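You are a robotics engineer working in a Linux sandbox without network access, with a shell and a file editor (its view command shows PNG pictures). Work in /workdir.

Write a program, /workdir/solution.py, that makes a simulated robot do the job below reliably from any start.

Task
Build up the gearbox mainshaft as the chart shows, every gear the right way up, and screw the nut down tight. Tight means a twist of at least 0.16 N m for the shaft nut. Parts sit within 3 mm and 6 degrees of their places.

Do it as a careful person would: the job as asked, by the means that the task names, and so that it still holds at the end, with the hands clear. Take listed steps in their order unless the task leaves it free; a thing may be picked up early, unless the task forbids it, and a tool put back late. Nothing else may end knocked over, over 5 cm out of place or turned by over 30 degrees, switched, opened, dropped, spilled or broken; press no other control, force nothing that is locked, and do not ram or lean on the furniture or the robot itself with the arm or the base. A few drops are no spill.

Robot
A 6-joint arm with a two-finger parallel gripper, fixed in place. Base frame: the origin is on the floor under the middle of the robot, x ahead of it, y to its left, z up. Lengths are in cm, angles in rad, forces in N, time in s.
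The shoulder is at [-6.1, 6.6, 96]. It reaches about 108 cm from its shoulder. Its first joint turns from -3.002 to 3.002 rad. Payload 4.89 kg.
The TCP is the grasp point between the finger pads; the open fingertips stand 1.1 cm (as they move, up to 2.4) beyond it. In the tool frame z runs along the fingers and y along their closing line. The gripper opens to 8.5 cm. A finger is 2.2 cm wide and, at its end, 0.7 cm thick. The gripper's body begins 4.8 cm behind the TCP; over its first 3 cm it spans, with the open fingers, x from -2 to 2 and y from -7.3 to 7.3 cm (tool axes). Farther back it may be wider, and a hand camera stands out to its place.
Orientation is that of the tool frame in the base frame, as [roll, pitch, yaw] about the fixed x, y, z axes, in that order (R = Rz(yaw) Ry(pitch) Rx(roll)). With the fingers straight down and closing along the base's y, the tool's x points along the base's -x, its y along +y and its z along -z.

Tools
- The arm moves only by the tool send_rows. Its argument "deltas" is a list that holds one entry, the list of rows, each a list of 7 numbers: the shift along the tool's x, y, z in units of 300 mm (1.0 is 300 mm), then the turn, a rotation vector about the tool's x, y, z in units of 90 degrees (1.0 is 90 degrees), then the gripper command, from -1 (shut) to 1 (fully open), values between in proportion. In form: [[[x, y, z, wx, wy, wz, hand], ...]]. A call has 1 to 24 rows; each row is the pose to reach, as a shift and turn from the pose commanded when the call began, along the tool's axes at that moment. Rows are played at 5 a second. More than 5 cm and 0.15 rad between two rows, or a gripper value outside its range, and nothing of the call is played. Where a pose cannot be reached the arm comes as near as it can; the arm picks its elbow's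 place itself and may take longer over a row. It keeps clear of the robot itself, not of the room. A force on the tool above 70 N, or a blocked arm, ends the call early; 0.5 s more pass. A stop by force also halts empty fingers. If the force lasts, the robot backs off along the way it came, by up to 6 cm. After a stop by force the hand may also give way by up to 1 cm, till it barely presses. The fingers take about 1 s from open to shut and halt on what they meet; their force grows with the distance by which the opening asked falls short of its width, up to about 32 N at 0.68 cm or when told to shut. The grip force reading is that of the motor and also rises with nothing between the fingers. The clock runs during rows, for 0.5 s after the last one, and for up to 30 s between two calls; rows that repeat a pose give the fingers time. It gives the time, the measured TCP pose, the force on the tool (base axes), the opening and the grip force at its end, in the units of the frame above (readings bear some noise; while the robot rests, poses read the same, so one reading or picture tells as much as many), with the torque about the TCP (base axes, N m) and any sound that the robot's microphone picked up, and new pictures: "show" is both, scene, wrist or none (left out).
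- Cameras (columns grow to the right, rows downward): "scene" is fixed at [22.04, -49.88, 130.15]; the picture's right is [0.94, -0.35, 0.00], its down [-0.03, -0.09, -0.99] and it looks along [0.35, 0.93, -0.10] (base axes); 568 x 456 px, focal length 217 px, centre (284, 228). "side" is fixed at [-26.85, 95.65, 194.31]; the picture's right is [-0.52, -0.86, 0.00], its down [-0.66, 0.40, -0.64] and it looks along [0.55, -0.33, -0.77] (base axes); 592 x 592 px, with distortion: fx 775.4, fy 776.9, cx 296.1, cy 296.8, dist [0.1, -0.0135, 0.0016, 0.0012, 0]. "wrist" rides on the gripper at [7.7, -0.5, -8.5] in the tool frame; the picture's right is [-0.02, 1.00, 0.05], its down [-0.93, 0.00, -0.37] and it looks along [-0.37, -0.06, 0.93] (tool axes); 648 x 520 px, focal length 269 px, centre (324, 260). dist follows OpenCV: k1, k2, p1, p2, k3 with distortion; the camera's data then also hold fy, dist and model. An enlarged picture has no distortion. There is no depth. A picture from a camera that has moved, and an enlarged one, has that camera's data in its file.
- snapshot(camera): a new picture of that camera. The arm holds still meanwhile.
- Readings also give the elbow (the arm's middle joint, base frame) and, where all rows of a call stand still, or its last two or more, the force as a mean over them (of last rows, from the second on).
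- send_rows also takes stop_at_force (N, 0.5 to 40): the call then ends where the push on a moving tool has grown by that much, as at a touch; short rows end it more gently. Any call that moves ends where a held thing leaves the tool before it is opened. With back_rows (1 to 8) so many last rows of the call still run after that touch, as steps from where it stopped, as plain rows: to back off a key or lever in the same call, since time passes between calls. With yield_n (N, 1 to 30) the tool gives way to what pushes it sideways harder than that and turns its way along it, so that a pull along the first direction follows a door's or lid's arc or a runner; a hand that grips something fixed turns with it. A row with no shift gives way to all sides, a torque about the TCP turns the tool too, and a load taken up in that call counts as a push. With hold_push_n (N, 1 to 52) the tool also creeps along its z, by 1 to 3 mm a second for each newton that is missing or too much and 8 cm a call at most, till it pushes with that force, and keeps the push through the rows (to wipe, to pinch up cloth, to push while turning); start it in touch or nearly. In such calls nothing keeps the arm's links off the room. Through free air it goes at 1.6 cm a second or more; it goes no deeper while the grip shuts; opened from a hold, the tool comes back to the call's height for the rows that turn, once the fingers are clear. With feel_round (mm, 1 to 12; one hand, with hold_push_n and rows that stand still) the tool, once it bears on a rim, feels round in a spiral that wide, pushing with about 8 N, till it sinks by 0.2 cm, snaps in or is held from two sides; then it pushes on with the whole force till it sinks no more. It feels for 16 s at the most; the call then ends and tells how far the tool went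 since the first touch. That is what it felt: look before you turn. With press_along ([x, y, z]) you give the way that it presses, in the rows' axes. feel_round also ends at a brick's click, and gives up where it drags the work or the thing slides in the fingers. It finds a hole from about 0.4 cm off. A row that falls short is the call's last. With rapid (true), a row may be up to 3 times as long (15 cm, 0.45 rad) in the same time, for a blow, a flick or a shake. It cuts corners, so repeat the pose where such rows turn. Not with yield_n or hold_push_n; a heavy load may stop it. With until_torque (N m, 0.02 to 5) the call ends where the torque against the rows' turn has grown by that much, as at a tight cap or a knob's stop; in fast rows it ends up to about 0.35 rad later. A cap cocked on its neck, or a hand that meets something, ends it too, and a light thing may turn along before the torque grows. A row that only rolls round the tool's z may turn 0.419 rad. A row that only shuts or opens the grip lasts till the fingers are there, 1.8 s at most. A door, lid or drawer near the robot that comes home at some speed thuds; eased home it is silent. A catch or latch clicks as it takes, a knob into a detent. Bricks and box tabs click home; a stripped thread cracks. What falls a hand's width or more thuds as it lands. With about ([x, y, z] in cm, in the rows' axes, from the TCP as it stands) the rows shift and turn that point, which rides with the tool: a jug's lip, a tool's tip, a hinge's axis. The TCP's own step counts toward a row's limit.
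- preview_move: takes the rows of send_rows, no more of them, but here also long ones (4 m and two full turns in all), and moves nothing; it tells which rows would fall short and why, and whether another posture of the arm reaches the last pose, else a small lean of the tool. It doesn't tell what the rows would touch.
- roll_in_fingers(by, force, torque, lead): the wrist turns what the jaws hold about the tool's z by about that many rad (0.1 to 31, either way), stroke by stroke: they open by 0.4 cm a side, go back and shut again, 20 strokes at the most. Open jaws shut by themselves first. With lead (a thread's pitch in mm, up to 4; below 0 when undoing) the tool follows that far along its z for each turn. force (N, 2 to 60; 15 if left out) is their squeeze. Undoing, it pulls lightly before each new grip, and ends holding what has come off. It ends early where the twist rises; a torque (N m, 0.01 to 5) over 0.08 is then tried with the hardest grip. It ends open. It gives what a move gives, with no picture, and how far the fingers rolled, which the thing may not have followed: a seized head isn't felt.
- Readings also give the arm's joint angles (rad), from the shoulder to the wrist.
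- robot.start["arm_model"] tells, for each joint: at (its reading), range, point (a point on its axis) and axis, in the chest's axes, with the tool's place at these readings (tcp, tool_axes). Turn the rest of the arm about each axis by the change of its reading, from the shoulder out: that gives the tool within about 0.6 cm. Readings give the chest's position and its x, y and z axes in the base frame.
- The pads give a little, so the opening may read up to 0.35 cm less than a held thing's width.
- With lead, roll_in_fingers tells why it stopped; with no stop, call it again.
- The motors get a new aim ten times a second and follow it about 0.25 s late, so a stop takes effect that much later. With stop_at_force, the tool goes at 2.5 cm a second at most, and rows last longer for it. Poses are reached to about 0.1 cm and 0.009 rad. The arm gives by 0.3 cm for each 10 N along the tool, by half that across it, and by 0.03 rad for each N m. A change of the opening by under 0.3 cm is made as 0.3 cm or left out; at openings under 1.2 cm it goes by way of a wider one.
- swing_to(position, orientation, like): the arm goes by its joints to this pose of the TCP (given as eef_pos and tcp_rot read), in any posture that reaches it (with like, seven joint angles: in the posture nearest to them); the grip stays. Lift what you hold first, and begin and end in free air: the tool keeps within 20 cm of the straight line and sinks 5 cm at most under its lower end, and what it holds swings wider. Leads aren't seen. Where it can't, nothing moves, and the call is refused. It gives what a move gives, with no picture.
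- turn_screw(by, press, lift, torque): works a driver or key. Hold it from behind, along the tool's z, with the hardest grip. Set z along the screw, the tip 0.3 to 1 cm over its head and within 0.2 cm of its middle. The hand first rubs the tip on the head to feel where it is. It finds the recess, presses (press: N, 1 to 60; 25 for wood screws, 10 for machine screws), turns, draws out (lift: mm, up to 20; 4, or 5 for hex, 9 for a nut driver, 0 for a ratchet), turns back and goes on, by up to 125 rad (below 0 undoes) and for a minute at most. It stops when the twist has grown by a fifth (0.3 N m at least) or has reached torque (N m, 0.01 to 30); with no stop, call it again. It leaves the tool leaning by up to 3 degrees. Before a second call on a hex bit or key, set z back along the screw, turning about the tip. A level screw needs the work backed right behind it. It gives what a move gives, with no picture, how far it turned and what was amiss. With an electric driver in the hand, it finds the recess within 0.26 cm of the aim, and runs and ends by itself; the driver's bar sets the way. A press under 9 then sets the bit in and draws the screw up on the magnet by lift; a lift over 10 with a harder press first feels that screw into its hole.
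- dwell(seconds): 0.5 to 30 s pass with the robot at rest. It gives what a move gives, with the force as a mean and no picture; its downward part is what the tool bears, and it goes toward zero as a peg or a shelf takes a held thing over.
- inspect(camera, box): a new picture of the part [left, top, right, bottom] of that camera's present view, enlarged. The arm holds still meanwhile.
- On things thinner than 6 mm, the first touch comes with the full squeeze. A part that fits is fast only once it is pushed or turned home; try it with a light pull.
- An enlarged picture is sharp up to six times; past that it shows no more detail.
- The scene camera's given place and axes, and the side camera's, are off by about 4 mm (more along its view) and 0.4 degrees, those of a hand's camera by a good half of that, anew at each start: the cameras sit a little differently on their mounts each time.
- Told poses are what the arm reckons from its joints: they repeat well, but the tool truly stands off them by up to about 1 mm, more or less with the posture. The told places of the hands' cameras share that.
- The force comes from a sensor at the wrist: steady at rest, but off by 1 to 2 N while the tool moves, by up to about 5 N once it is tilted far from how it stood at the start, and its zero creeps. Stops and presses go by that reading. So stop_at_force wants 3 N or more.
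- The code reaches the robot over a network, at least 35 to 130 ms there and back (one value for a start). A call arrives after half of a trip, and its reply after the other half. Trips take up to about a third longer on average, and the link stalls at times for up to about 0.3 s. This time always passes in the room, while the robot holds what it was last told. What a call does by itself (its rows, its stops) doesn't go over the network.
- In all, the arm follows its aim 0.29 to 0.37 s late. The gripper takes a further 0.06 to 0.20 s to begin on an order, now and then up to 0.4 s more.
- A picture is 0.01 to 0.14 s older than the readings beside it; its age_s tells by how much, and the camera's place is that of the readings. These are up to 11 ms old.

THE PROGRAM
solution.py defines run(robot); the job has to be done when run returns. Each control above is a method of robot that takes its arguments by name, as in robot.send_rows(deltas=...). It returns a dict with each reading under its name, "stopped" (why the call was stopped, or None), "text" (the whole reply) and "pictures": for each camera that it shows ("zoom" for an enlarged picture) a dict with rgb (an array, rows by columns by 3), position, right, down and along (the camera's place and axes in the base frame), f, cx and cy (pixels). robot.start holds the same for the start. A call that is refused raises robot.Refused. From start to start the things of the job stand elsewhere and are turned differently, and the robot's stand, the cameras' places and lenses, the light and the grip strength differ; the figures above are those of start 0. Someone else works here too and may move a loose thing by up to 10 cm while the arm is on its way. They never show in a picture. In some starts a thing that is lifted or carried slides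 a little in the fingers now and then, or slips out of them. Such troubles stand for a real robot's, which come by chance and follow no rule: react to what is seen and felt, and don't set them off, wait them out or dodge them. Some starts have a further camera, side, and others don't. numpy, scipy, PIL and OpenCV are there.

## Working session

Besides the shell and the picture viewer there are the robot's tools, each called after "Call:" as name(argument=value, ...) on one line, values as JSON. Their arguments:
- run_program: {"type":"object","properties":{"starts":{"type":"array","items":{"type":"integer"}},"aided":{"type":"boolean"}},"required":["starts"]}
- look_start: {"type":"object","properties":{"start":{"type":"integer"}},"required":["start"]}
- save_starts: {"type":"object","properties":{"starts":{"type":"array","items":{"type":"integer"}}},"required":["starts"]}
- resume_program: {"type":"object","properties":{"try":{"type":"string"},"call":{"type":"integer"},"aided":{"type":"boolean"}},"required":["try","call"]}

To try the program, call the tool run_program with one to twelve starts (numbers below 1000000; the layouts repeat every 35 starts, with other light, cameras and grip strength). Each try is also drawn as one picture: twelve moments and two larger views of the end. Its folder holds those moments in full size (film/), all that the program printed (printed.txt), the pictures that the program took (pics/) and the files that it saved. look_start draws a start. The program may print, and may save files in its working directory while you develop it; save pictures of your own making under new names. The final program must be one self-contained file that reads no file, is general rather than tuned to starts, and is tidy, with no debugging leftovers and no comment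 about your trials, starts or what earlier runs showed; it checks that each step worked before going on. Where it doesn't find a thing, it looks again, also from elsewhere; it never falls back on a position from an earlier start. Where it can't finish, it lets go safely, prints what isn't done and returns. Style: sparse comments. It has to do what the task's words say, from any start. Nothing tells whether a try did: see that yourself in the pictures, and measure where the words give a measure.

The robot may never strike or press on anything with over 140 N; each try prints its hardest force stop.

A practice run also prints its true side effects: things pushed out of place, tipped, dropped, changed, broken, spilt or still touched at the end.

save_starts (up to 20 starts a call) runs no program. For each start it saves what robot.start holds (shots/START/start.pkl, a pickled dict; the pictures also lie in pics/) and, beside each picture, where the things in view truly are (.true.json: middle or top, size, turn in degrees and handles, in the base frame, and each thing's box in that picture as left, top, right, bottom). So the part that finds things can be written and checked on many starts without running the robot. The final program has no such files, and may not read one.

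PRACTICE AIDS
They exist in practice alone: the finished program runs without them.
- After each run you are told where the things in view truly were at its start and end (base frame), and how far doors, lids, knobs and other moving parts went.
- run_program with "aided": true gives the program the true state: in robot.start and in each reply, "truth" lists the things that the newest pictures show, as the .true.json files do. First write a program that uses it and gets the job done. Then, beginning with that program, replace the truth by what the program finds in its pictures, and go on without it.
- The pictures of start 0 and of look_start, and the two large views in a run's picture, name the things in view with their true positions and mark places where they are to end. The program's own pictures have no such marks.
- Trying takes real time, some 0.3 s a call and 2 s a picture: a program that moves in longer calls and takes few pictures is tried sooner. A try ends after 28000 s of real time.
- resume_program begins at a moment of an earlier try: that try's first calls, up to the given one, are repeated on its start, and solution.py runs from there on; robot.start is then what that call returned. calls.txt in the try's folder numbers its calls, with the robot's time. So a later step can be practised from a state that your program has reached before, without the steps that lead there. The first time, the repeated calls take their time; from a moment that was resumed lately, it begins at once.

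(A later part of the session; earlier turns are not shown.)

```bash
cd /workdir && wc -l dev/*.py && cat build.sh && cat dev/motion.py
```

```text
    90 dev/base.py
    18 dev/bias.py
    18 dev/dbg.py
    17 dev/drops.py
    70 dev/exp1.py
    17 dev/exp10.py
    89 dev/exp2.py
    55 dev/exp3.py
     6 dev/exp4.py
    10 dev/exp5.py
    27 dev/exp6.py
    65 dev/exp7.py
    32 dev/exp8.py
    24 dev/exp9.py
   482 dev/job.py
   281 dev/job_old.py
     9 dev/last.py
    22 dev/lint.py
    39 dev/log.py
    35 dev/meas.py
   258 dev/motion.py
    16 dev/off.py
    22 dev/ortho_all.py
    23 dev/ov.py
   244 dev/parts.py
    14 dev/slips.py
     2 dev/st.py
     8 dev/sub.py
    16 dev/summ.py
   299 dev/survey.py
    23 dev/t_chart.py
    17 dev/t_chart2.py
    22 dev/t_find.py
    13 dev/t_held.py
    27 dev/t_lay.py
    20 dev/t_loc.py
    38 dev/t_parts.py
     8 dev/t_plate.py
    11 dev/t_plate2.py
    21 dev/t_rail.py
    21 dev/t_seat.py
    28 dev/t_shaft.py
    11 dev/t_shaft2.py
    21 dev/t_tum.py
    69 dev/tools.py
    25 dev/u.py
   267 dev/vision0.py
  2950 total
cd /workdir/dev && cat motion.py vision0.py parts.py survey.py job.py log.py $1 > ../solution.py && python3 -m py_compile ../solution.py
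import itertools
from collections import Counter

import numpy as np
import cv2
from scipy.optimize import least_squares
from scipy.sparse.csgraph import dijkstra
from scipy.spatial import Delaunay
from scipy.spatial.transform import Rotation as Rot

UP = np.array([0., 0., 1.])
SHOULDER = np.array([6., 0., 96.])
STIFFNESS = 67.
Q_LOW = np.array([-2.9, -1.6, 0.12, -1.1, 0.3, -2.9])
Q_HIGH = np.array([2.9, 1.9, 2.7, 4.7, 2.84, 2.9])


def heading(a):
    return np.array([np.cos(a), np.sin(a), 0.])


def wrap(a):
    return (a + np.pi) % (2 * np.pi) - np.pi


def tool(azimuth, lean=0.):
    """Tool axes with level jaws, the fingers leaning toward the azimuth and the camera behind them."""
    z = np.sin(lean) * heading(azimuth) - np.cos(lean) * UP
    y = heading(azimuth + np.pi / 2)
    return np.column_stack([np.cross(y, z), y, z])


def tip(width):
    """How far the fingertips stand beyond the TCP."""
    return np.sqrt(5.715 ** 2 - (width / 2 - 0.53) ** 2) - 3.27


def radial(p):
    """Azimuth of the arm's plane when its wrist is over p."""
    d = np.asarray(p)[:2] - SHOULDER[:2]
    return np.arctan2(d[1], d[0]) - np.arcsin(min(1., 13.4 / np.hypot(*d)))


def inverse(p, R):
    """Elbow-up joint angles for a tool pose, or None."""
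    z = R[:, 2]
    wrist = p - 24.2 * z
    q1 = radial(wrist)
    u, v = heading(q1), heading(q1 + np.pi / 2)
    n = np.cross(z, v)
    n /= np.linalg.norm(n) + 1e-9
    k = wrist - 10 * n - SHOULDER
    a, b = k @ u, k[2]
    c = (a * a + b * b - 42.5 ** 2 - 39.2 ** 2) / (2 * 42.5 * 39.2)
    if abs(c) > 1:
        return None
    q3 = np.arccos(c)
    q2 = np.arctan2(a, b) - np.arctan2(39.2 * np.sin(q3), 42.5 + 39.2 * c)
    q4 = wrap(q2 + q3 + np.pi / 2 - np.arctan2(n @ u, n[2]) - 1.8) + 1.8
    q6 = np.arctan2(np.cross(R[:, 0], n) @ z, -n @ R[:, 0])
    q = np.array([q1, q2, q3, q4, np.arccos(np.clip(z @ v, -1, 1)), q6])
    return q if np.all((q > Q_LOW) & (q < Q_HIGH)) else None


def forward(q):
    """TCP, tool axes and the links as capsules (end, end, radius)."""
    u, v = heading(q[0]), heading(q[0] + np.pi / 2)
    elbow = SHOULDER + 42.5 * (np.sin(q[1]) * u + np.cos(q[1]) * UP)
    k = elbow + 39.2 * (np.sin(q[1] + q[2]) * u + np.cos(q[1] + q[2]) * UP)
    a = q[1] + q[2] - q[3]
    n = np.cos(a) * u - np.sin(a) * UP
    knee = k + 13.4 * v
    wrist = knee + 10 * n
    z = np.cos(q[4]) * v + np.sin(q[4]) * np.cross(v, n)
    x = -np.cos(q[5]) * n - np.sin(q[5]) * np.cross(z, n)
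    links = [(SHOULDER + 13.8 * v, elbow + 13.8 * v, 6.5), (elbow - 2 * v, elbow + 16 * v, 6.5),
             (elbow, k, 6.8), (k, knee, 5.5), (knee - 2 * n, wrist, 5.5), (wrist - 3 * z, wrist + 11 * z, 4.3)]
    return wrist + 24.2 * z, np.column_stack([x, np.cross(z, x), z]), links


def grid(*spans, pitch=0.9):
    axes = [np.linspace(a, b, int(np.ceil(abs(b - a) / pitch)) + 1) for a, b in spans]
    return np.array(list(itertools.product(*axes)))


def hand_points(width, eye, eye_axes):
    """Points on the gripper and its camera, in the tool frame."""
    h, t = width / 2, tip(width)
    back = [(h + 0.75, t, 1.1), (h + 1.3, t - 1.2, 0.7), (h + 1.4, t - 3.5, 1.1), (h + 3.05, t - 4.3, 1.4),
            (h + 3.1, t - 5.4, 1.4), (6.5 + 0.2 * h, -8., 1.4), (4., -9.5, 1.4)]
    knuckle = [(h + 1.4, t - 4.2, 1.95), (1.5, -7., 1.95)]
    finger = [grid((-1.1, 1.1), (h, h + 0.7), (t - 3.75, t), pitch=0.75)]
    for line in (back, knuckle):
        for a, b in zip(line, line[1:]):
            finger += [[(s * x, y, z) for y, z, x in np.linspace(a, b, 4)] for s in (-1, 1)]
    finger = np.vstack(finger)
    ring = np.arange(16) * np.pi / 8
    body = [np.c_[3.8 * np.cos(ring), 3.8 * np.sin(ring), np.full(16, z)] for z in (-9.6, -11.5, -13.5)]
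    cube = eye + grid((-1.3, 1.3), (-1.3, 1.3), (-2.6, 0.), pitch=1.3) @ eye_axes.T
    return np.vstack([finger, finger * [1, -1, 1], *body, cube, np.linspace(eye - [0, 0, 0.8], [3.8, 0, -11.], 5),
                      grid((-1.4, 1.4), (-2., 2.), (-4.8, -4.8)), grid((-5.4, -5.4), (-1.8, 1.8), (-11.7, -7.9))])


class Room:
    """The bench top, upright blocks with round ends, and the chart."""

    def __init__(self, top):
        self.top = top
        self.blocks = {}
        self.chart = None

    def put(self, key, a, b, radius, top, bottom=0.):
        self.blocks[key] = np.r_[a[:2], b[:2], radius, top, bottom]

    def distance(self, points, skip=()):
        d = np.full(len(points), 99.) if 'bench' in skip else points[:, 2] - self.top
        rows = [b for key, b in self.blocks.items() if key not in skip and b[5] > points[:, 2].min() - 8]
        if rows:
            B = np.array(rows)
            span = B[:, 2:4] - B[:, :2]
            rel = points[:, None, :2] - B[:, :2]
            along = np.clip((rel * span).sum(-1) / ((span ** 2).sum(-1) + 1e-9), 0, 1)
            side = np.linalg.norm(rel - along[..., None] * span, axis=-1) - B[:, 4]
            above = np.maximum(points[:, 2:] - B[:, 5], B[:, 6] - points[:, 2:])
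            gap = np.hypot(np.maximum(side, 0), np.maximum(above, 0)) + np.minimum(np.maximum(side, above), 0)
            d = np.minimum(d, gap.min(1))
        if self.chart is not None:
            d = np.minimum(d, (points @ self.chart[:, :3].T - self.chart[:, 3]).max(1))
        return d

    def put_chart(self, foot, away, half_width):
        across = np.cross(UP, away)
        front = 0.49 * UP - 0.87 * away
        self.chart = np.array([np.r_[n, n @ foot + reach] for n, reach in
                               ((front, 0), (across, half_width), (-across, half_width), (UP, 27.5), (away, 25))])


class Blocked(Exception):
    pass


class Arm:
    def __init__(self, robot):
        self.robot = robot
        self.read(robot.start)
        self.aim = self.p, self.R
        self.opening = min(self.width, 8.5)
        self.load = np.zeros((0, 3))
        camera = robot.start['pictures']['wrist']
        self.eye = self.R.T @ (camera['position'] - self.p)
        self.eye_axes = self.R.T @ np.column_stack([camera['right'], camera['down'], camera['along']])
        self.shapes = {}
        self.room = None

    def read(self, reply):
        self.reply = reply
        self.p = np.array(reply['eef_pos'], float)
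        self.R = Rot.from_euler('xyz', reply['tcp_rot']).as_matrix()
        self.q = np.delete(reply['joint angles'], 2)
        self.force = np.array(reply.get('mean force', reply['contact_force']), float)
        self.width = reply['gripper_width']
        return reply

    def shape(self, width):
        key = round(float(width), 1)
        if key not in self.shapes:
            self.shapes[key] = hand_points(key, self.eye, self.eye_axes)
        return self.shapes[key]

    def clearance(self, q, width, skip=(), load=None):
        """Least distance from the room: of the hand and its load, and of the links less a margin."""
        p, R, links = forward(q)
        points = self.shape(width) if load is None else np.vstack([self.shape(width), load])
        spots = np.vstack([np.linspace(a, b, 12) for a, b, _ in links])
        radii = np.repeat([r for _, _, r in links], 12) + 1.
        return min(self.room.distance(p + points @ R.T, skip).min(), (self.room.distance(spots) - radii).min())

    def send(self, poses, **options):
        """Plays tool poses; returns False if the call was stopped or fell short. Moves that feel for a touch are straight."""
        for k in range(0, len(poses), 24):
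            p0, R0 = self.aim
            rows = [[*(R0.T @ (p - p0) / 30), *(Rot.from_matrix(R0.T @ R).as_rotvec() / (np.pi / 2)),
                     float(np.clip(self.opening / 4.25 - 1, -1, 1))] for p, R in poses[k:k + 24]]
            reply = self.read(self.robot.send_rows(deltas=[np.array(rows).tolist()], **options))
            p, R = self.aim = poses[k:k + 24][-1]
            if reply['stopped'] or 'out of reach' in reply['text']:
                way = (p - p0) / (np.linalg.norm(p - p0) + 1e-9)
                self.aim = (p0 + way * (way @ (self.p - p0)), R) if "on the row's line" in reply['text'] else (self.p, self.R)
                return False
        return True

    def line(self, p=None, R=None, step=4., rest=0, **options):
        p0, R0 = self.aim
        p, R = p0 if p is None else np.asarray(p, float), R0 if R is None else R
        turn = Rot.from_matrix(R0.T @ R).as_rotvec()
        n = int(max(np.linalg.norm(p - p0) / step, np.linalg.norm(turn) / 0.13)) + 1
        poses = [(p0 + (p - p0) * s, R0 @ Rot.from_rotvec(turn * s).as_matrix()) for s in np.arange(1, n + 1) / n]
        return self.send(poses + poses[-1:] * rest, **options)

    def jaws(self, width, rest=2):
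        self.opening = width
        return self.line(rest=rest)

    def way_is_free(self, a, b, margin):
        n = int(np.abs((b - a) * [90, 80, 55, 35, 30, 10]).sum() / 2.) + 1
        steps = sorted(range(1, n + 1), key=lambda k: -(k & -k))
        return all(self.clearance(a + (b - a) * k / n, self.width, load=self.load) > margin for k in steps)

    def plan(self, goal):
        """Joint waypoints to the goal: straight if that is free, else by raised and drawn-in poses."""
        start = self.q
        margin = min(2., *(self.clearance(q, self.width, load=self.load) - 0.3 for q in (start, goal)))
        nodes = [start, goal]
        for q in (start, goal, (start + goal) / 2):
            p, R, _ = forward(q)
            for rise, back in itertools.product((0, 6, 14, 24, 34), (0, 10, 22, 36)):
                via = inverse(p + rise * UP - back * heading(q[0]), R)
                if (rise or back) and via is not None and self.clearance(via, self.width, load=self.load) > margin + 0.3:
                    nodes.append(via)
        N = np.array(nodes)
        cost = np.linalg.norm((N[:, None] - N) * [90, 80, 55, 35, 30, 10], axis=-1) + 6
        np.fill_diagonal(cost, 0)
        free = set()
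        while True:
            length, before = dijkstra(cost, indices=0, return_predecessors=True)
            if not np.isfinite(length[1]):
                raise Blocked('no free way for the arm')
            route = [1]
            while route[0]:
                route.insert(0, before[route[0]])
            for i, j in zip(route, route[1:]):
                if (i, j) not in free and not self.way_is_free(N[i], N[j], margin):
                    cost[i, j] = cost[j, i] = np.inf
                    break
                free.add((i, j))
            else:
                return N[route]

    def travel(self, p, R, rest=1):
        """Goes round what the room holds; where it is stopped, it backs off and returns False."""
        goal = inverse(p, R)
        if goal is None:
            raise Blocked('pose out of reach')
        if np.linalg.norm(self.p - self.aim[0]) > 0.15:
            self.aim = self.p, self.R
        route, poses = self.plan(goal), [self.aim]
        for a, b in zip(route, route[1:]):
            for n in itertools.count(2):
                leg = [forward(q)[:2] for q in np.linspace(a, b, n)]
                if all(np.linalg.norm(f[0] - g[0]) < 4.3 and np.trace(f[1].T @ g[1]) > 1 + 2 * np.cos(0.13) for f, g in zip(leg, leg[1:])):
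                    break
            poses += leg[1:] + leg[-1:]
        if self.send(poses[1:-1] + [(p, R)] * rest):
            return True
        say('TRAVEL STOPPED')  #DEV
        reached = np.argmin([np.linalg.norm(pose[0] - self.p) for pose in poses])
        self.line(*poses[max(reached - 2, 0)], step=2.)
        return False
```

```bash
cd /workdir && cat dev/job.py
```

```text
class Setback(Exception):
    """A step failed in a way that another attempt may mend."""


class Grasp:
    """How the hand holds a part: its lean from the part's axis, and the part's foot in the tool frame.
    tilts are those the part goes through as it is set down: a gear that is upside down is tipped over its teeth."""

    def __init__(self, kind, lean, low, shift=0., width=None, tilts=(0.,)):
        self.kind, self.lean, self.low, self.tilts = kind, lean, low, tilts
        self.width = width or kind.grip[0]
        self.gape = min(self.width + 1.2, 8.5)
        rise, slope = kind.grip[2] - low, max(np.tan(lean), 1e-3)
        ahead = (min(rise / slope, 2.2 * np.cos(lean)) - rise * slope) / 2 + shift
        self.held = [1.1, 0, tip(self.width)] + np.array([ahead, 0, -low]) @ tool(0, lean)

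    def pose(self, foot, axes):
        R = axes @ tool(0, self.lean)
        return foot - R @ self.held, R

    def load(self):
        rim = self.kind.radius * circle(12)
        return self.held + np.vstack([rim, rim + self.kind.height * UP]) @ tool(0, self.lean)


def way_out(axes):
    """As nearly upward as a part can leave the open jaws."""
    way = UP - axes[2, 1] * axes[:, 1]
    return way / np.linalg.norm(way)


class Job:
    def __init__(self, robot):
        self.robot = robot
        self.arm = Arm(robot)
        self.bench = Bench(robot, self.arm)
        self.grasp = None
        self.shunned, self.shoves = [], []

    @property
    def facing(self):
        """The axes of a part on its way down the shaft."""
        return turned(radial(self.bench.shaft))

    def shaft_clearance(self, grasp, seat):
        body = self.arm.shape(grasp.width)
        p, R = grasp.pose(self.bench.shaft, self.facing)
        body = p + body[body[:, 2] < -4.7] @ R.T
        return min(self.bench.room.distance(body + z * UP, self.bench.keys()).min() for z in np.arange(seat - 0.2, SHAFT_TOP, 1.))

    def way_up(self, foot, axes):
        """The way to lift a part, and how far."""
        if self.bench.round_shaft(foot):
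            return UP, max(7, SHAFT_TOP + 3 + (self.bench.shaft - foot)[2])
        return way_out(axes), 7

    def bench_clearance(self, grasp, foot, axes, thing=None):
        """Room for the hand on its way down to a part."""
        arm, skip = self.arm, ('bench', (thing, 0), (thing, 1))
        p, R = grasp.pose(foot, axes)
        if min((p + arm.shape(width) @ R.T)[:, 2].min() for width in (grasp.width, grasp.gape)) < self.bench.shaft[2] - 0.15:
            return -1.
        up, lift = self.way_up(foot, axes)
        qs = [inverse(p + rise * up, R) for rise in np.linspace(0, lift, int(lift / 3) + 1)]
        if any(q is None or q[2] < 0.25 for q in qs):
            return -1.
        body = arm.shape(grasp.gape)
        return min(arm.clearance(qs[0], grasp.width, skip), *(arm.clearance(q, grasp.gape, skip) for q in qs),
                   (p + body[body[:, 2] < -4.7] @ R.T)[:, 2].min() - self.bench.shaft[2])

    def grasps(self, kind, seat):
        """Grasps and their worth: with a seat, those that lead toward it; without, any that lift the part."""
        _, low, middle = kind.grip
        if not seat:
            for lean, height, shift in itertools.product(np.radians([0, 15, 30, 46]), {max(low, 0.03), max(middle - 0.2, 0.03)}, (0, 0.6, -0.6)):
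                if not shift or lean < 0.3 or (shift > 0 and middle - height > 0.4):
                    yield Grasp(kind, lean, height, shift), -2 * lean - abs(shift) - 0.5 * (height > max(low, 0.03))
        elif kind.inverted and kind.radius > 4.2:
            # Too wide to be held by its teeth, it would swing round its boss; the fingertips brace its face.
            yield Grasp(kind, 0., low, -0.8, tilts=np.linspace(1.19, 1.9, 15)), 0
        elif kind.inverted:
            yield from ((Grasp(kind, lean, low, tilts=(1.64 + 1 / kind.radius,)), lean) for lean in np.radians([40, 43, 46]))
        else:
            leans = np.radians([] if kind.shape.hexagon else [0, 15, 25, 30, 35, 38, 40, 42, 44, 46])
            for grasp in [Grasp(kind, lean, low) for lean in leans] + [Grasp(kind, 0., max(low, 0.03))]:
                roomy = self.shaft_clearance(grasp, seat)
                if roomy > 0.4:
                    yield grasp, 1.5 * min(roomy, 1.1) - 0.2 * grasp.lean - 2 * (grasp.low - low)

    def choose_grasp(self, thing, seat):
        """The grasp with most room, and the part's axes as that grasp sees them."""
        hexagon, options = thing.kind.shape.hexagon, []
        base = thing.R if thing.askew or hexagon else turned(radial(thing.p))
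        for spin in range(0, 360, 60 if seat else 30) if hexagon else range(-175, 176, 7):
            axes = base @ turned(np.radians(spin))
            if abs(axes[2, 1]) < 0.45:
                options.append((axes, hexagon and spin % 60 > 0, abs(wrap(np.arctan2(-axes[0, 1], axes[1, 1]) - radial(thing.p)))))
        best, choice = -np.inf, None
        for (grasp, worth), (axes, by_corners, turn) in itertools.product(self.grasps(thing.kind, seat), options):
            if by_corners:
                grasp, worth = Grasp(grasp.kind, grasp.lean, grasp.low, 0.4, 1.15 * grasp.width), worth - 2
            R = grasp.pose(thing.p, axes)[1]
            worth -= 0.15 * turn + 3 * abs(axes[2, 1]) + sum(np.trace(R.T @ other) > 2.85 for other in self.shunned)
            free = self.bench_clearance(grasp, thing.p, axes, thing) if worth + 2.1 > best else -1.
            worth += min(free, 1.5) + min(free, 0.6) + 4 * min(free - 0.2, 0)
            if free > (0.25 if seat else -0.1) and worth > best:
                best, choice = worth, (grasp, axes)
                _o = '  grasp lean %.0f low %.2f turn %.0f free %.2f world %.0f roll %.0f' % (np.degrees(grasp.lean), grasp.low, np.degrees(turn), free, np.degrees(np.arccos(min(1, -R[2, 2]))), np.degrees(np.arcsin(R[2, 1])))  #DEV
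        if choice: log(_o, 'direct' if seat else 'staging')  #DEV
        return choice

    def choose_part(self, things, seat):
        """Which part to take and how: for the shaft if there is room, else just to move it."""
        for goal, thing in itertools.product((seat, None), things):
            plan = self.choose_grasp(thing, goal)
            if not plan and abs(thing.R[2, 2]) < 0.3 and not thing.kind.teeth:
                thing.reverse()
                plan = self.choose_grasp(thing, goal)
            if plan:
                return thing, plan, goal is not None
        return things[0], None, False

    def holding(self):
        return self.grasp is not None and abs(self.arm.width - self.grasp.width + 0.15) < 0.45

    def check_hold(self):
        if not self.holding():
            say('LOST')  #DEV
            raise Setback('it is not in the fingers')

    def foot(self):
        return self.arm.p + self.arm.R @ self.grasp.held

    def height(self):
        return (self.foot() - self.bench.shaft)[2]

    def carry(self, foot, axes):
        arrived = self.arm.travel(*self.grasp.pose(foot, axes))
        self.check_hold()
        if not arrived:
            say('NOT THERE')  #DEV
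            raise Setback('the arm was stopped')

    def pick(self, thing, grasp, axes):
        arm, bench, kind = self.arm, self.bench, thing.kind
        up, rise = self.way_up(thing.p, axes)
        arm.opening = grasp.gape
        self.shunned.append(grasp.pose(thing.p, axes)[1])
        if not arm.travel(*grasp.pose(thing.p + rise * up, axes), rest=4):
            raise Setback('the arm was stopped')
        if rise > 7 and not arm.line(*grasp.pose(thing.p + 7 * up, axes), stop_at_force=8):
            raise Setback('the hand met something')
        view = bench.zoom(thing.p, kind.radius + 1, kind.height)
        seen = Thing(kind, thing.p, thing.R).search(view, sheet(np.zeros(3), 0.8, 0.08).reshape(-1, 3), 0.05)
        seen.fit(view, [0.1, 0.1, 0.1, 0, 0, 0] if thing.askew else seen.play(0.1), (0.12, 0.08, 0.05, 0.04))
        log('  look', seen.p - thing.p, 'm %.2f' % seen.match, true(kind, seen.middle - kind.height / 2 * UP))  #DEV
        bench.forget(thing)
        if seen.match < 0.47 or np.linalg.norm(seen.p - thing.p) > 0.6:
            raise Setback('it is not where it lay')
        arm.line(*grasp.pose(seen.p + (max(kind.height - grasp.low, 3) + 0.6) * up, axes), step=2.)
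        arm.line(*grasp.pose(seen.p - 0.03 * up, axes), step=0.4, stop_at_force=8)
        say('down %s' % ((arm.p + arm.R @ grasp.held - seen.p) @ axes))  #DEV
        if (arm.p + arm.R @ grasp.held - seen.p) @ up > 0.3:
            arm.line(*grasp.pose(seen.p + 7 * up, axes))
            raise Setback('the hand met something')
        self.grasp = grasp
        arm.jaws(grasp.width - 1.)
        say('shut')  #DEV
        self.check_hold()
        arm.load = grasp.load()
        if bench.round_shaft(thing.p):
            self.draw_up(SHAFT_TOP + 3)
        else:
            arm.line(arm.aim[0] + 6.5 * up, step=2., rest=3 * thing.askew)
        say('lifted')  #DEV
        self.check_hold()
        self.shunned.clear()
        if thing.askew:
            self.look_in_hand(axes)

    def shove(self, thing):
        """Draws a part that can't be grasped toward free room with the shut fingers: by its bore or, if it stands, by its top."""
        arm, room, kind = self.arm, self.bench.room, thing.kind
        points = thing.points()
        corner, skip, options = np.array([1.1, 0, tip(0)]), ('bench', (thing, 0), (thing, 1)), []
        for way in circle(12):
            gain = room.distance(thing.middle + np.array([[1.5], [3], [5], [7]]) * way, skip)
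            spot = (thing.p + max(kind.height - 0.8, 0.1) * thing.R[:, 2] if thing.R[2, 2] > 0.7
                    else points[points[:, 2].argmax()] - 1.6 * way - min(kind.radius, 2) * UP)
            for turn, lean in itertools.product(np.arange(-2, 2.1, 0.5), (0.35, 0.8)):
                R = tool(radial(spot) + turn, lean)
                qs = [inverse(spot + shift - R @ corner, R) for shift in (7 * UP, 3 * UP, 0 * UP, 2.5 * way, 5 * way)]
                if all(q is not None and arm.clearance(q, 0, ('bench', *self.bench.keys())) > 0.1 for q in qs):
                    free = min(arm.clearance(q, 0, skip) for q in qs[:3])
                    options.append((np.minimum(gain, kind.radius + 3).mean() + 2 * min(free, 1) + lean - 0.1 * abs(turn)
                                    - 2 * sum(max(way @ other, 0) for other in self.shoves), spot - R @ corner, R, way))
        self.bench.doubts.append(thing.middle)
        self.shunned.clear()
        if not options:
            self.bench.forget(thing)
            raise Setback('there is no room to get at it')
        _, p, R, way = max(options, key=lambda option: option[0])
        log('  SHOVE', _t(thing), 'way', way, 'tool', R[:, 2])  #DEV
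        self.shoves.append(way)
        arm.jaws(0)
        if not arm.travel(p + 7 * UP, R):
            raise Setback('the arm was stopped')
        self.bench.forget(thing)
        arm.line(p, step=0.3, stop_at_force=5)
        say('  hooked %s' % (arm.p - p))  #DEV
        arm.line(arm.aim[0] + 5 * way, step=0.4, stop_at_force=20)
        say('  shoved %s' % (arm.p - p))  #DEV
        arm.line(arm.aim[0] + 7 * UP, step=2.)

    def let_go(self, backward=False):
        arm = self.arm
        away = -arm.R[:, 2] if backward or self.bench.round_shaft(self.foot()) else way_out(arm.R)
        arm.jaws(self.grasp.gape, rest=3)
        arm.load, self.grasp = np.zeros((0, 3)), None
        arm.line(arm.aim[0] + 7 * away, step=2., rest=2)

    def look_in_hand(self, axes, guided=False):
        """Corrects the grasp by how the part is seen to sit between the pads; one that the shaft guides can't shift aside."""
        self.check_hold()
        arm, grasp, kind, foot = self.arm, self.grasp, self.grasp.kind, self.foot()
        view = self.bench.zoom(foot - 0.5 * UP, kind.radius + 0.5, kind.height + 1)
        seen = find_held(view, kind, foot, axes)
        tilt = np.arcsin(seen.R[:, 2] @ axes[:, 0])
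        log('  in hand', (seen.p - foot) @ axes, 'tilt %.1f m %.2f' % (np.degrees(tilt), seen.match), true(kind, foot), 'SLID' * bool(np.linalg.norm(seen.p - foot) > .2 or abs(tilt) > .03)); keep('hand', view, kind.name, foot, axes)  #DEV
        if seen.match > 0.55:
            shift = (seen.p - foot) * (UP if guided else 1)
            grasp.held = grasp.held + shift @ arm.R
            grasp.low -= shift @ axes[:, 2]
            grasp.lean += tilt * (abs(tilt) > (0.05 if guided else 0.025))
            arm.load = grasp.load()

    def sink(self, base, axes, goal, gentle=(), force=4.5):
        """Lowers the part's foot to a height over the base, slowly near the gentle heights; False at a touch."""
        arm = self.arm
        heights = [(arm.aim[0] + arm.aim[1] @ self.grasp.held - base)[2]]
        start = self.grasp.pose(base + heights[0] * UP, axes)
        if np.linalg.norm(start[0] - arm.aim[0]) > 0.01:
            arm.line(*start, step=0.3)
        while heights[-1] > goal:
            z = heights[-1]
            heights.append(max(goal, z - 2, *(min(z - 0.1, mark + 0.35) for mark in gentle if z > mark - 0.3)))
        through = arm.send([self.grasp.pose(base + z * UP, axes) for z in heights[1:] + heights[-1:] * 2], stop_at_force=force)
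        say('%s z %.2f off %s' % ('sank' if through else 'STOP', (self.foot() - base)[2], ((self.foot() - base) @ axes)[:2]))  #DEV
        self.check_hold()
        return through

    def draw_up(self, height):
        arm = self.arm
        for _ in range(3):
            arm.line(arm.aim[0] + max(height - self.height(), 0) * UP, stop_at_force=25)
            self.check_hold()
            if self.height() > height - 0.3:
                return
        raise Setback('it sticks on the shaft')

    def feel_middle(self, foot, play):
        """Touches the shaft with the near and the far side of the bore; returns the shift to midway between."""
        arm, way, ends, rest = self.arm, self.facing[:, 0], [], self.arm.force
        for sign in (1, -1):
            expected = 2 * play - ends[0] if ends else play
            for reach in expected + np.arange(0.1, 0.75, 0.1):
                arm.line(*self.grasp.pose(foot + sign * reach * way, self.facing), step=0.3, rest=2)
                self.check_hold()
                log('    probe %+.2f at %+.3f' % (sign * reach, (self.foot() - foot) @ way), (arm.force - rest) @ self.facing)  #DEV
                if sign * (rest - arm.force) @ way > 1.5:
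                    break
            ends.append((self.foot() - foot) @ way)
        log('  felt %.3f play %.3f of %.3f' % (np.mean(ends), np.ptp(ends) / 2, play))  #DEV
        return np.mean(ends) * way

    def check_room(self, seat):
        if self.shaft_clearance(self.grasp, seat) < 0.1 or (self.grasp.kind.shape.hexagon and abs(self.grasp.lean) > 0.2):
            raise Setback('it has shifted too far in the fingers')

    def centre(self, seat):
        """Brings the part just above the step that fills its bore; returns the line to aim along from there."""
        axis = self.bench.shaft
        entry, play = self.grasp.kind.entry(seat)
        for _ in range(4):
            self.look_in_hand(self.facing)
            self.check_room(seat)
            if not play:
                return axis
            if self.height() < entry + 1.5:
                axis = axis + self.feel_middle(axis + (entry + 0.9) * UP, play)
                if self.sink(axis, self.facing, entry + 0.35, (entry + 0.6,)):
                    axis = axis - 0.7 * (self.foot() - axis) * [1, 1, 0]
                return axis
            if not self.sink(axis, self.facing, entry + 0.9):
                self.draw_up(self.height() + 0.6)
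        raise Setback('it catches on the shaft')

    def wring(self, foot, stir=0.):
        """Presses the part toward a place with a twist each way, which takes a snug fit down; stir also circles it."""
        sides = (0 * UP, *circle(10), *circle(10)[:6], 0 * UP, 0 * UP)
        self.arm.send([self.grasp.pose(foot + stir * side, turned(0.15 * side[1]) @ self.facing) for side in sides])
        say('  wrung z %.2f' % self.height())  #DEV

    def slide_home(self, axis, seat):
        """Lowers the part to its seat. Where it catches, the hand yields to the side push and stirs it."""
        arm, grasp, kind, axes, rest = self.arm, self.grasp, self.grasp.kind, self.facing, self.arm.force
        entry, catches = kind.entry(seat)[0], []

        def landing():
            return seat + max(-grasp.low, 0.2 * (kind.bore > 2))

        while len(catches) < 3 or catches[-3] - catches[-1] > 0.25:
            entering = kind.height > 1.3 and self.height() > entry - 0.9
            force = 10 if kind.height > 1.3 and not entering else 4.5
            through = self.sink(axis, axes, entry - 1.2 if entering else seat - 0.5, (entry, entry - 0.35, landing(), seat - 0.2), force)
            if through and entering and self.height() < entry - 0.9:
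                continue
            if self.height() > landing() + 0.22:
                self.look_in_hand(axes, guided=True)
            catches.append(self.height())
            pressed = (catches[-1] - 0.2) * UP
            if catches[-1] < landing() + 0.22:
                if landing() == seat and not kind.shape.hexagon:
                    self.wring(axis + pressed)
                return True
            self.check_room(seat)
            arm.line(*grasp.pose(axis + pressed, axes), step=0.2, rest=2)
            say('  pressed z %.2f off %s dF %s' % (self.height(), ((self.foot() - axis) @ axes)[:2], (arm.force - rest) @ axes))  #DEV
            axis = axis + np.clip((arm.force - rest) / STIFFNESS, -0.12, 0.12) * [1, 1, 0]
            if self.height() > catches[-1] - 0.1:
                self.wring(axis + pressed, 0.12)
            arm.line(*grasp.pose(axis + (self.height() + 0.05) * UP, axes), step=0.2)
        return False

    def thread(self, seat):
        """Carries the held part over the shaft's tip and takes it down to its seat."""
        self.check_room(seat)
        self.carry(self.bench.shaft + (SHAFT_TOP + 2.5) * UP, self.facing)
        self.arm.line(self.arm.aim[0] - 1.2 * UP, rest=2)
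        for _ in range(3):
            if self.slide_home(self.centre(seat), seat):
                return
            log('  AGAIN')  #DEV
            self.draw_up(self.grasp.kind.entry(seat)[0] + 1.1)
        raise Setback('it sticks on the shaft')

    def lay_down(self, seat):
        """Sets the held part down where it can be grasped afresh."""
        arm, bench, grasp, kind = self.arm, self.bench, self.grasp, self.grasp.kind
        if bench.round_shaft(self.foot()):
            self.draw_up(SHAFT_TOP + 3)
        tilts = np.array(grasp.tilts if seat else [0.])
        tipping = bool(tilts[0])
        heights = (np.c_[np.sin(tilts), -np.cos(tilts)] @ kind.shape.profile[:, :2].T).max(1)
        runs = tipping * kind.radius * (tilts - 3)

        def laid(place, turn):
            azimuth = radial(place) + turn
            path = [(place + run * heading(azimuth) + height * UP, turned(azimuth, tilt)) for run, height, tilt in zip(runs, heights, tilts)]
            foot, axes = path[0]
            free = self.bench_clearance(grasp, foot + max(-grasp.low - (foot - bench.shaft)[2], 0) * UP, axes)
            if tipping and free > 0:
                p, R = grasp.pose(foot, axes)
                rocked = foot + (runs[-1] - runs[0]) * heading(azimuth)
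                free = min(free, bench.room.distance(p + grasp.load() @ R.T, ('bench',)).min(),
                           *(self.bench_clearance(grasp, rocked - back * R[:, 2], axes) for back in (0, 7)))
            return min(free, 1.5) - 0.05 * abs(abs(turn) - tipping * np.pi / 2), path

        for place in bench.free_places(kind):
            free, path = max((laid(place, turn) for turn in np.radians(np.arange(-175, 176, 7))), key=lambda option: option[0])
            if free > 0.1 and (not seat or self.choose_grasp(Thing(KINDS[kind.name], place, LEVEL if tipping else path[0][1]), seat)):
                break
        else:
            raise Trouble('there is no free place to lay it down')
        log('  lay down at', place, tipping, 'free %.2f' % free)  #DEV
        foot, axes = path[0]
        self.carry(foot + 6.5 * UP, axes)
        arm.line(rest=2)
        self.look_in_hand(axes)
        self.sink(foot, axes, -0.7, (0, -0.3), 6 if tipping else 4.5)
        if len(path) > 1:
            # Pressed onto the bench, the rim stays put and the gear swings up between the pads.
            arm.line(arm.aim[0] - 0.5 * UP, step=0.15, rest=2)
            pivots = np.array([foot + kind.grip[2] * axes[:, 2] for foot, axes in path + path[-1:]])
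            arm.send([(arm.aim[0] + shift, arm.aim[1]) for shift in pivots - pivots[0]], stop_at_force=25)
            say('rocked')  #DEV
            arm.line(arm.aim[0] + 0.3 * UP, rest=1)
        self.let_go(tipping)
        return place

    def tighten(self):
        """Grasps the nut afresh, squarely over the shaft, and runs it down till it resists."""
        arm, shaft, kind = self.arm, self.bench.shaft, self.grasp.kind
        height, self.grasp = self.height(), Grasp(kind, 0., kind.grip[1])
        arm.jaws(self.grasp.gape)
        for _ in range(5):
            azimuth = np.arctan2(-arm.R[0, 1], arm.R[1, 1])
            arm.line(*self.grasp.pose(shaft + max(height, NUT_HOME) * UP, turned(azimuth)), step=0.3, rest=2)
            reply = arm.read(self.robot.roll_in_fingers(by=22, lead=NUT_PITCH, torque=NUT_TORQUE))
            arm.aim, height = (arm.p, arm.R), self.height()
            say('rolled z %.2f' % height)  #DEV
            if 'rose to the torque' in reply['text']:
                return True
        return False

    def fit_part(self, name, seat, count):
        """Fits one part, of which count lie about; mends what goes wrong on the way."""
        bench, kind, near = self.bench, KINDS[name], self.bench.shaft
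        self.shunned, self.shoves, bench.doubts = [], [], []
        for attempt in range(20):
            log('=====', name, seat)  #DEV
            try:
                fell = len(self.arm.load) > 0 and not self.holding()
                if self.holding():
                    near = self.lay_down(seat)
                    bench.size_up(name, near, seat)
                elif self.grasp:
                    near = self.foot()
                    self.let_go()
                    log('   lost at', near, 'now', true(kind, near, self.robot))  #DEV
                if attempt and (fell or bench.round_shaft(near)) and not kind.shape.hexagon and bench.seated(kind, seat):
                    return
                if fell:
                    bench.check_chart()
                bench.seek([name] * count, near, seat)
                things = sorted((thing for thing in bench.things if thing.kind.name == name), key=lambda thing: np.linalg.norm(thing.p - near))
                things = [thing for thing in things if thing.askew] or things
                if not things:
                    raise Trouble('it was not found')
                if np.linalg.norm(things[0].p - bench.shaft - seat * UP) < 0.24 and things[0].R[2, 2] > 0.997 and not kind.shape.hexagon:
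                    return bench.forget(things[0])
                thing, plan, direct = self.choose_part(things, seat)
                near = thing.p
                if not plan or len(self.shunned) > 2:
                    self.shove(thing)
                    continue
                self.pick(thing, *plan)
                if direct and not thing.kind.inverted:
                    self.thread(seat)
                    tight = not kind.shape.hexagon or self.tighten()
                    self.let_go()
                    if bench.seated(kind, NUT_HOME if kind.shape.hexagon else seat) and tight:
                        return
                    if kind.shape.hexagon:
                        raise Trouble('it did not go down tight')
                    near = bench.shaft
            except (Setback, Blocked) as setback:
                print(f'{name}: {setback}; trying again')
                log('SETBACK', setback)  #DEV
        raise Trouble('it could not be fitted')

    def withdraw(self):
        """Frees the hand and takes it clear."""
        arm = self.arm
        try:
            if self.holding():
                self.lay_down(None)
        except (Setback, Blocked, Trouble):
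            if self.holding():
                arm.line(arm.aim[0] - self.height() * UP, stop_at_force=6)
        if self.grasp:
            self.let_go()
        arm.line(arm.aim[0] - 6 * arm.R[:, 2] + 4 * UP, stop_at_force=15)


def run(robot):
    job, steps = Job(robot), list(CHART)
    try:
        job.bench.find_shaft()
        job.bench.survey()
        while steps:
            name, seat = steps[0]
            job.fit_part(name, seat, sum(name == other for other, _ in steps))
            job.bench.add_to_stack(KINDS[name], seat)
            steps.pop(0)
        print('The mainshaft is built up and its nut is tight.')
    except (Trouble, Blocked, robot.Refused) as trouble:
        print(f'Stopped at the {steps[0][0]}: {trouble}. Not done: {", ".join(name for name, _ in steps)}.')
        log(_tb.format_exc())  #DEV
    job.withdraw()
```

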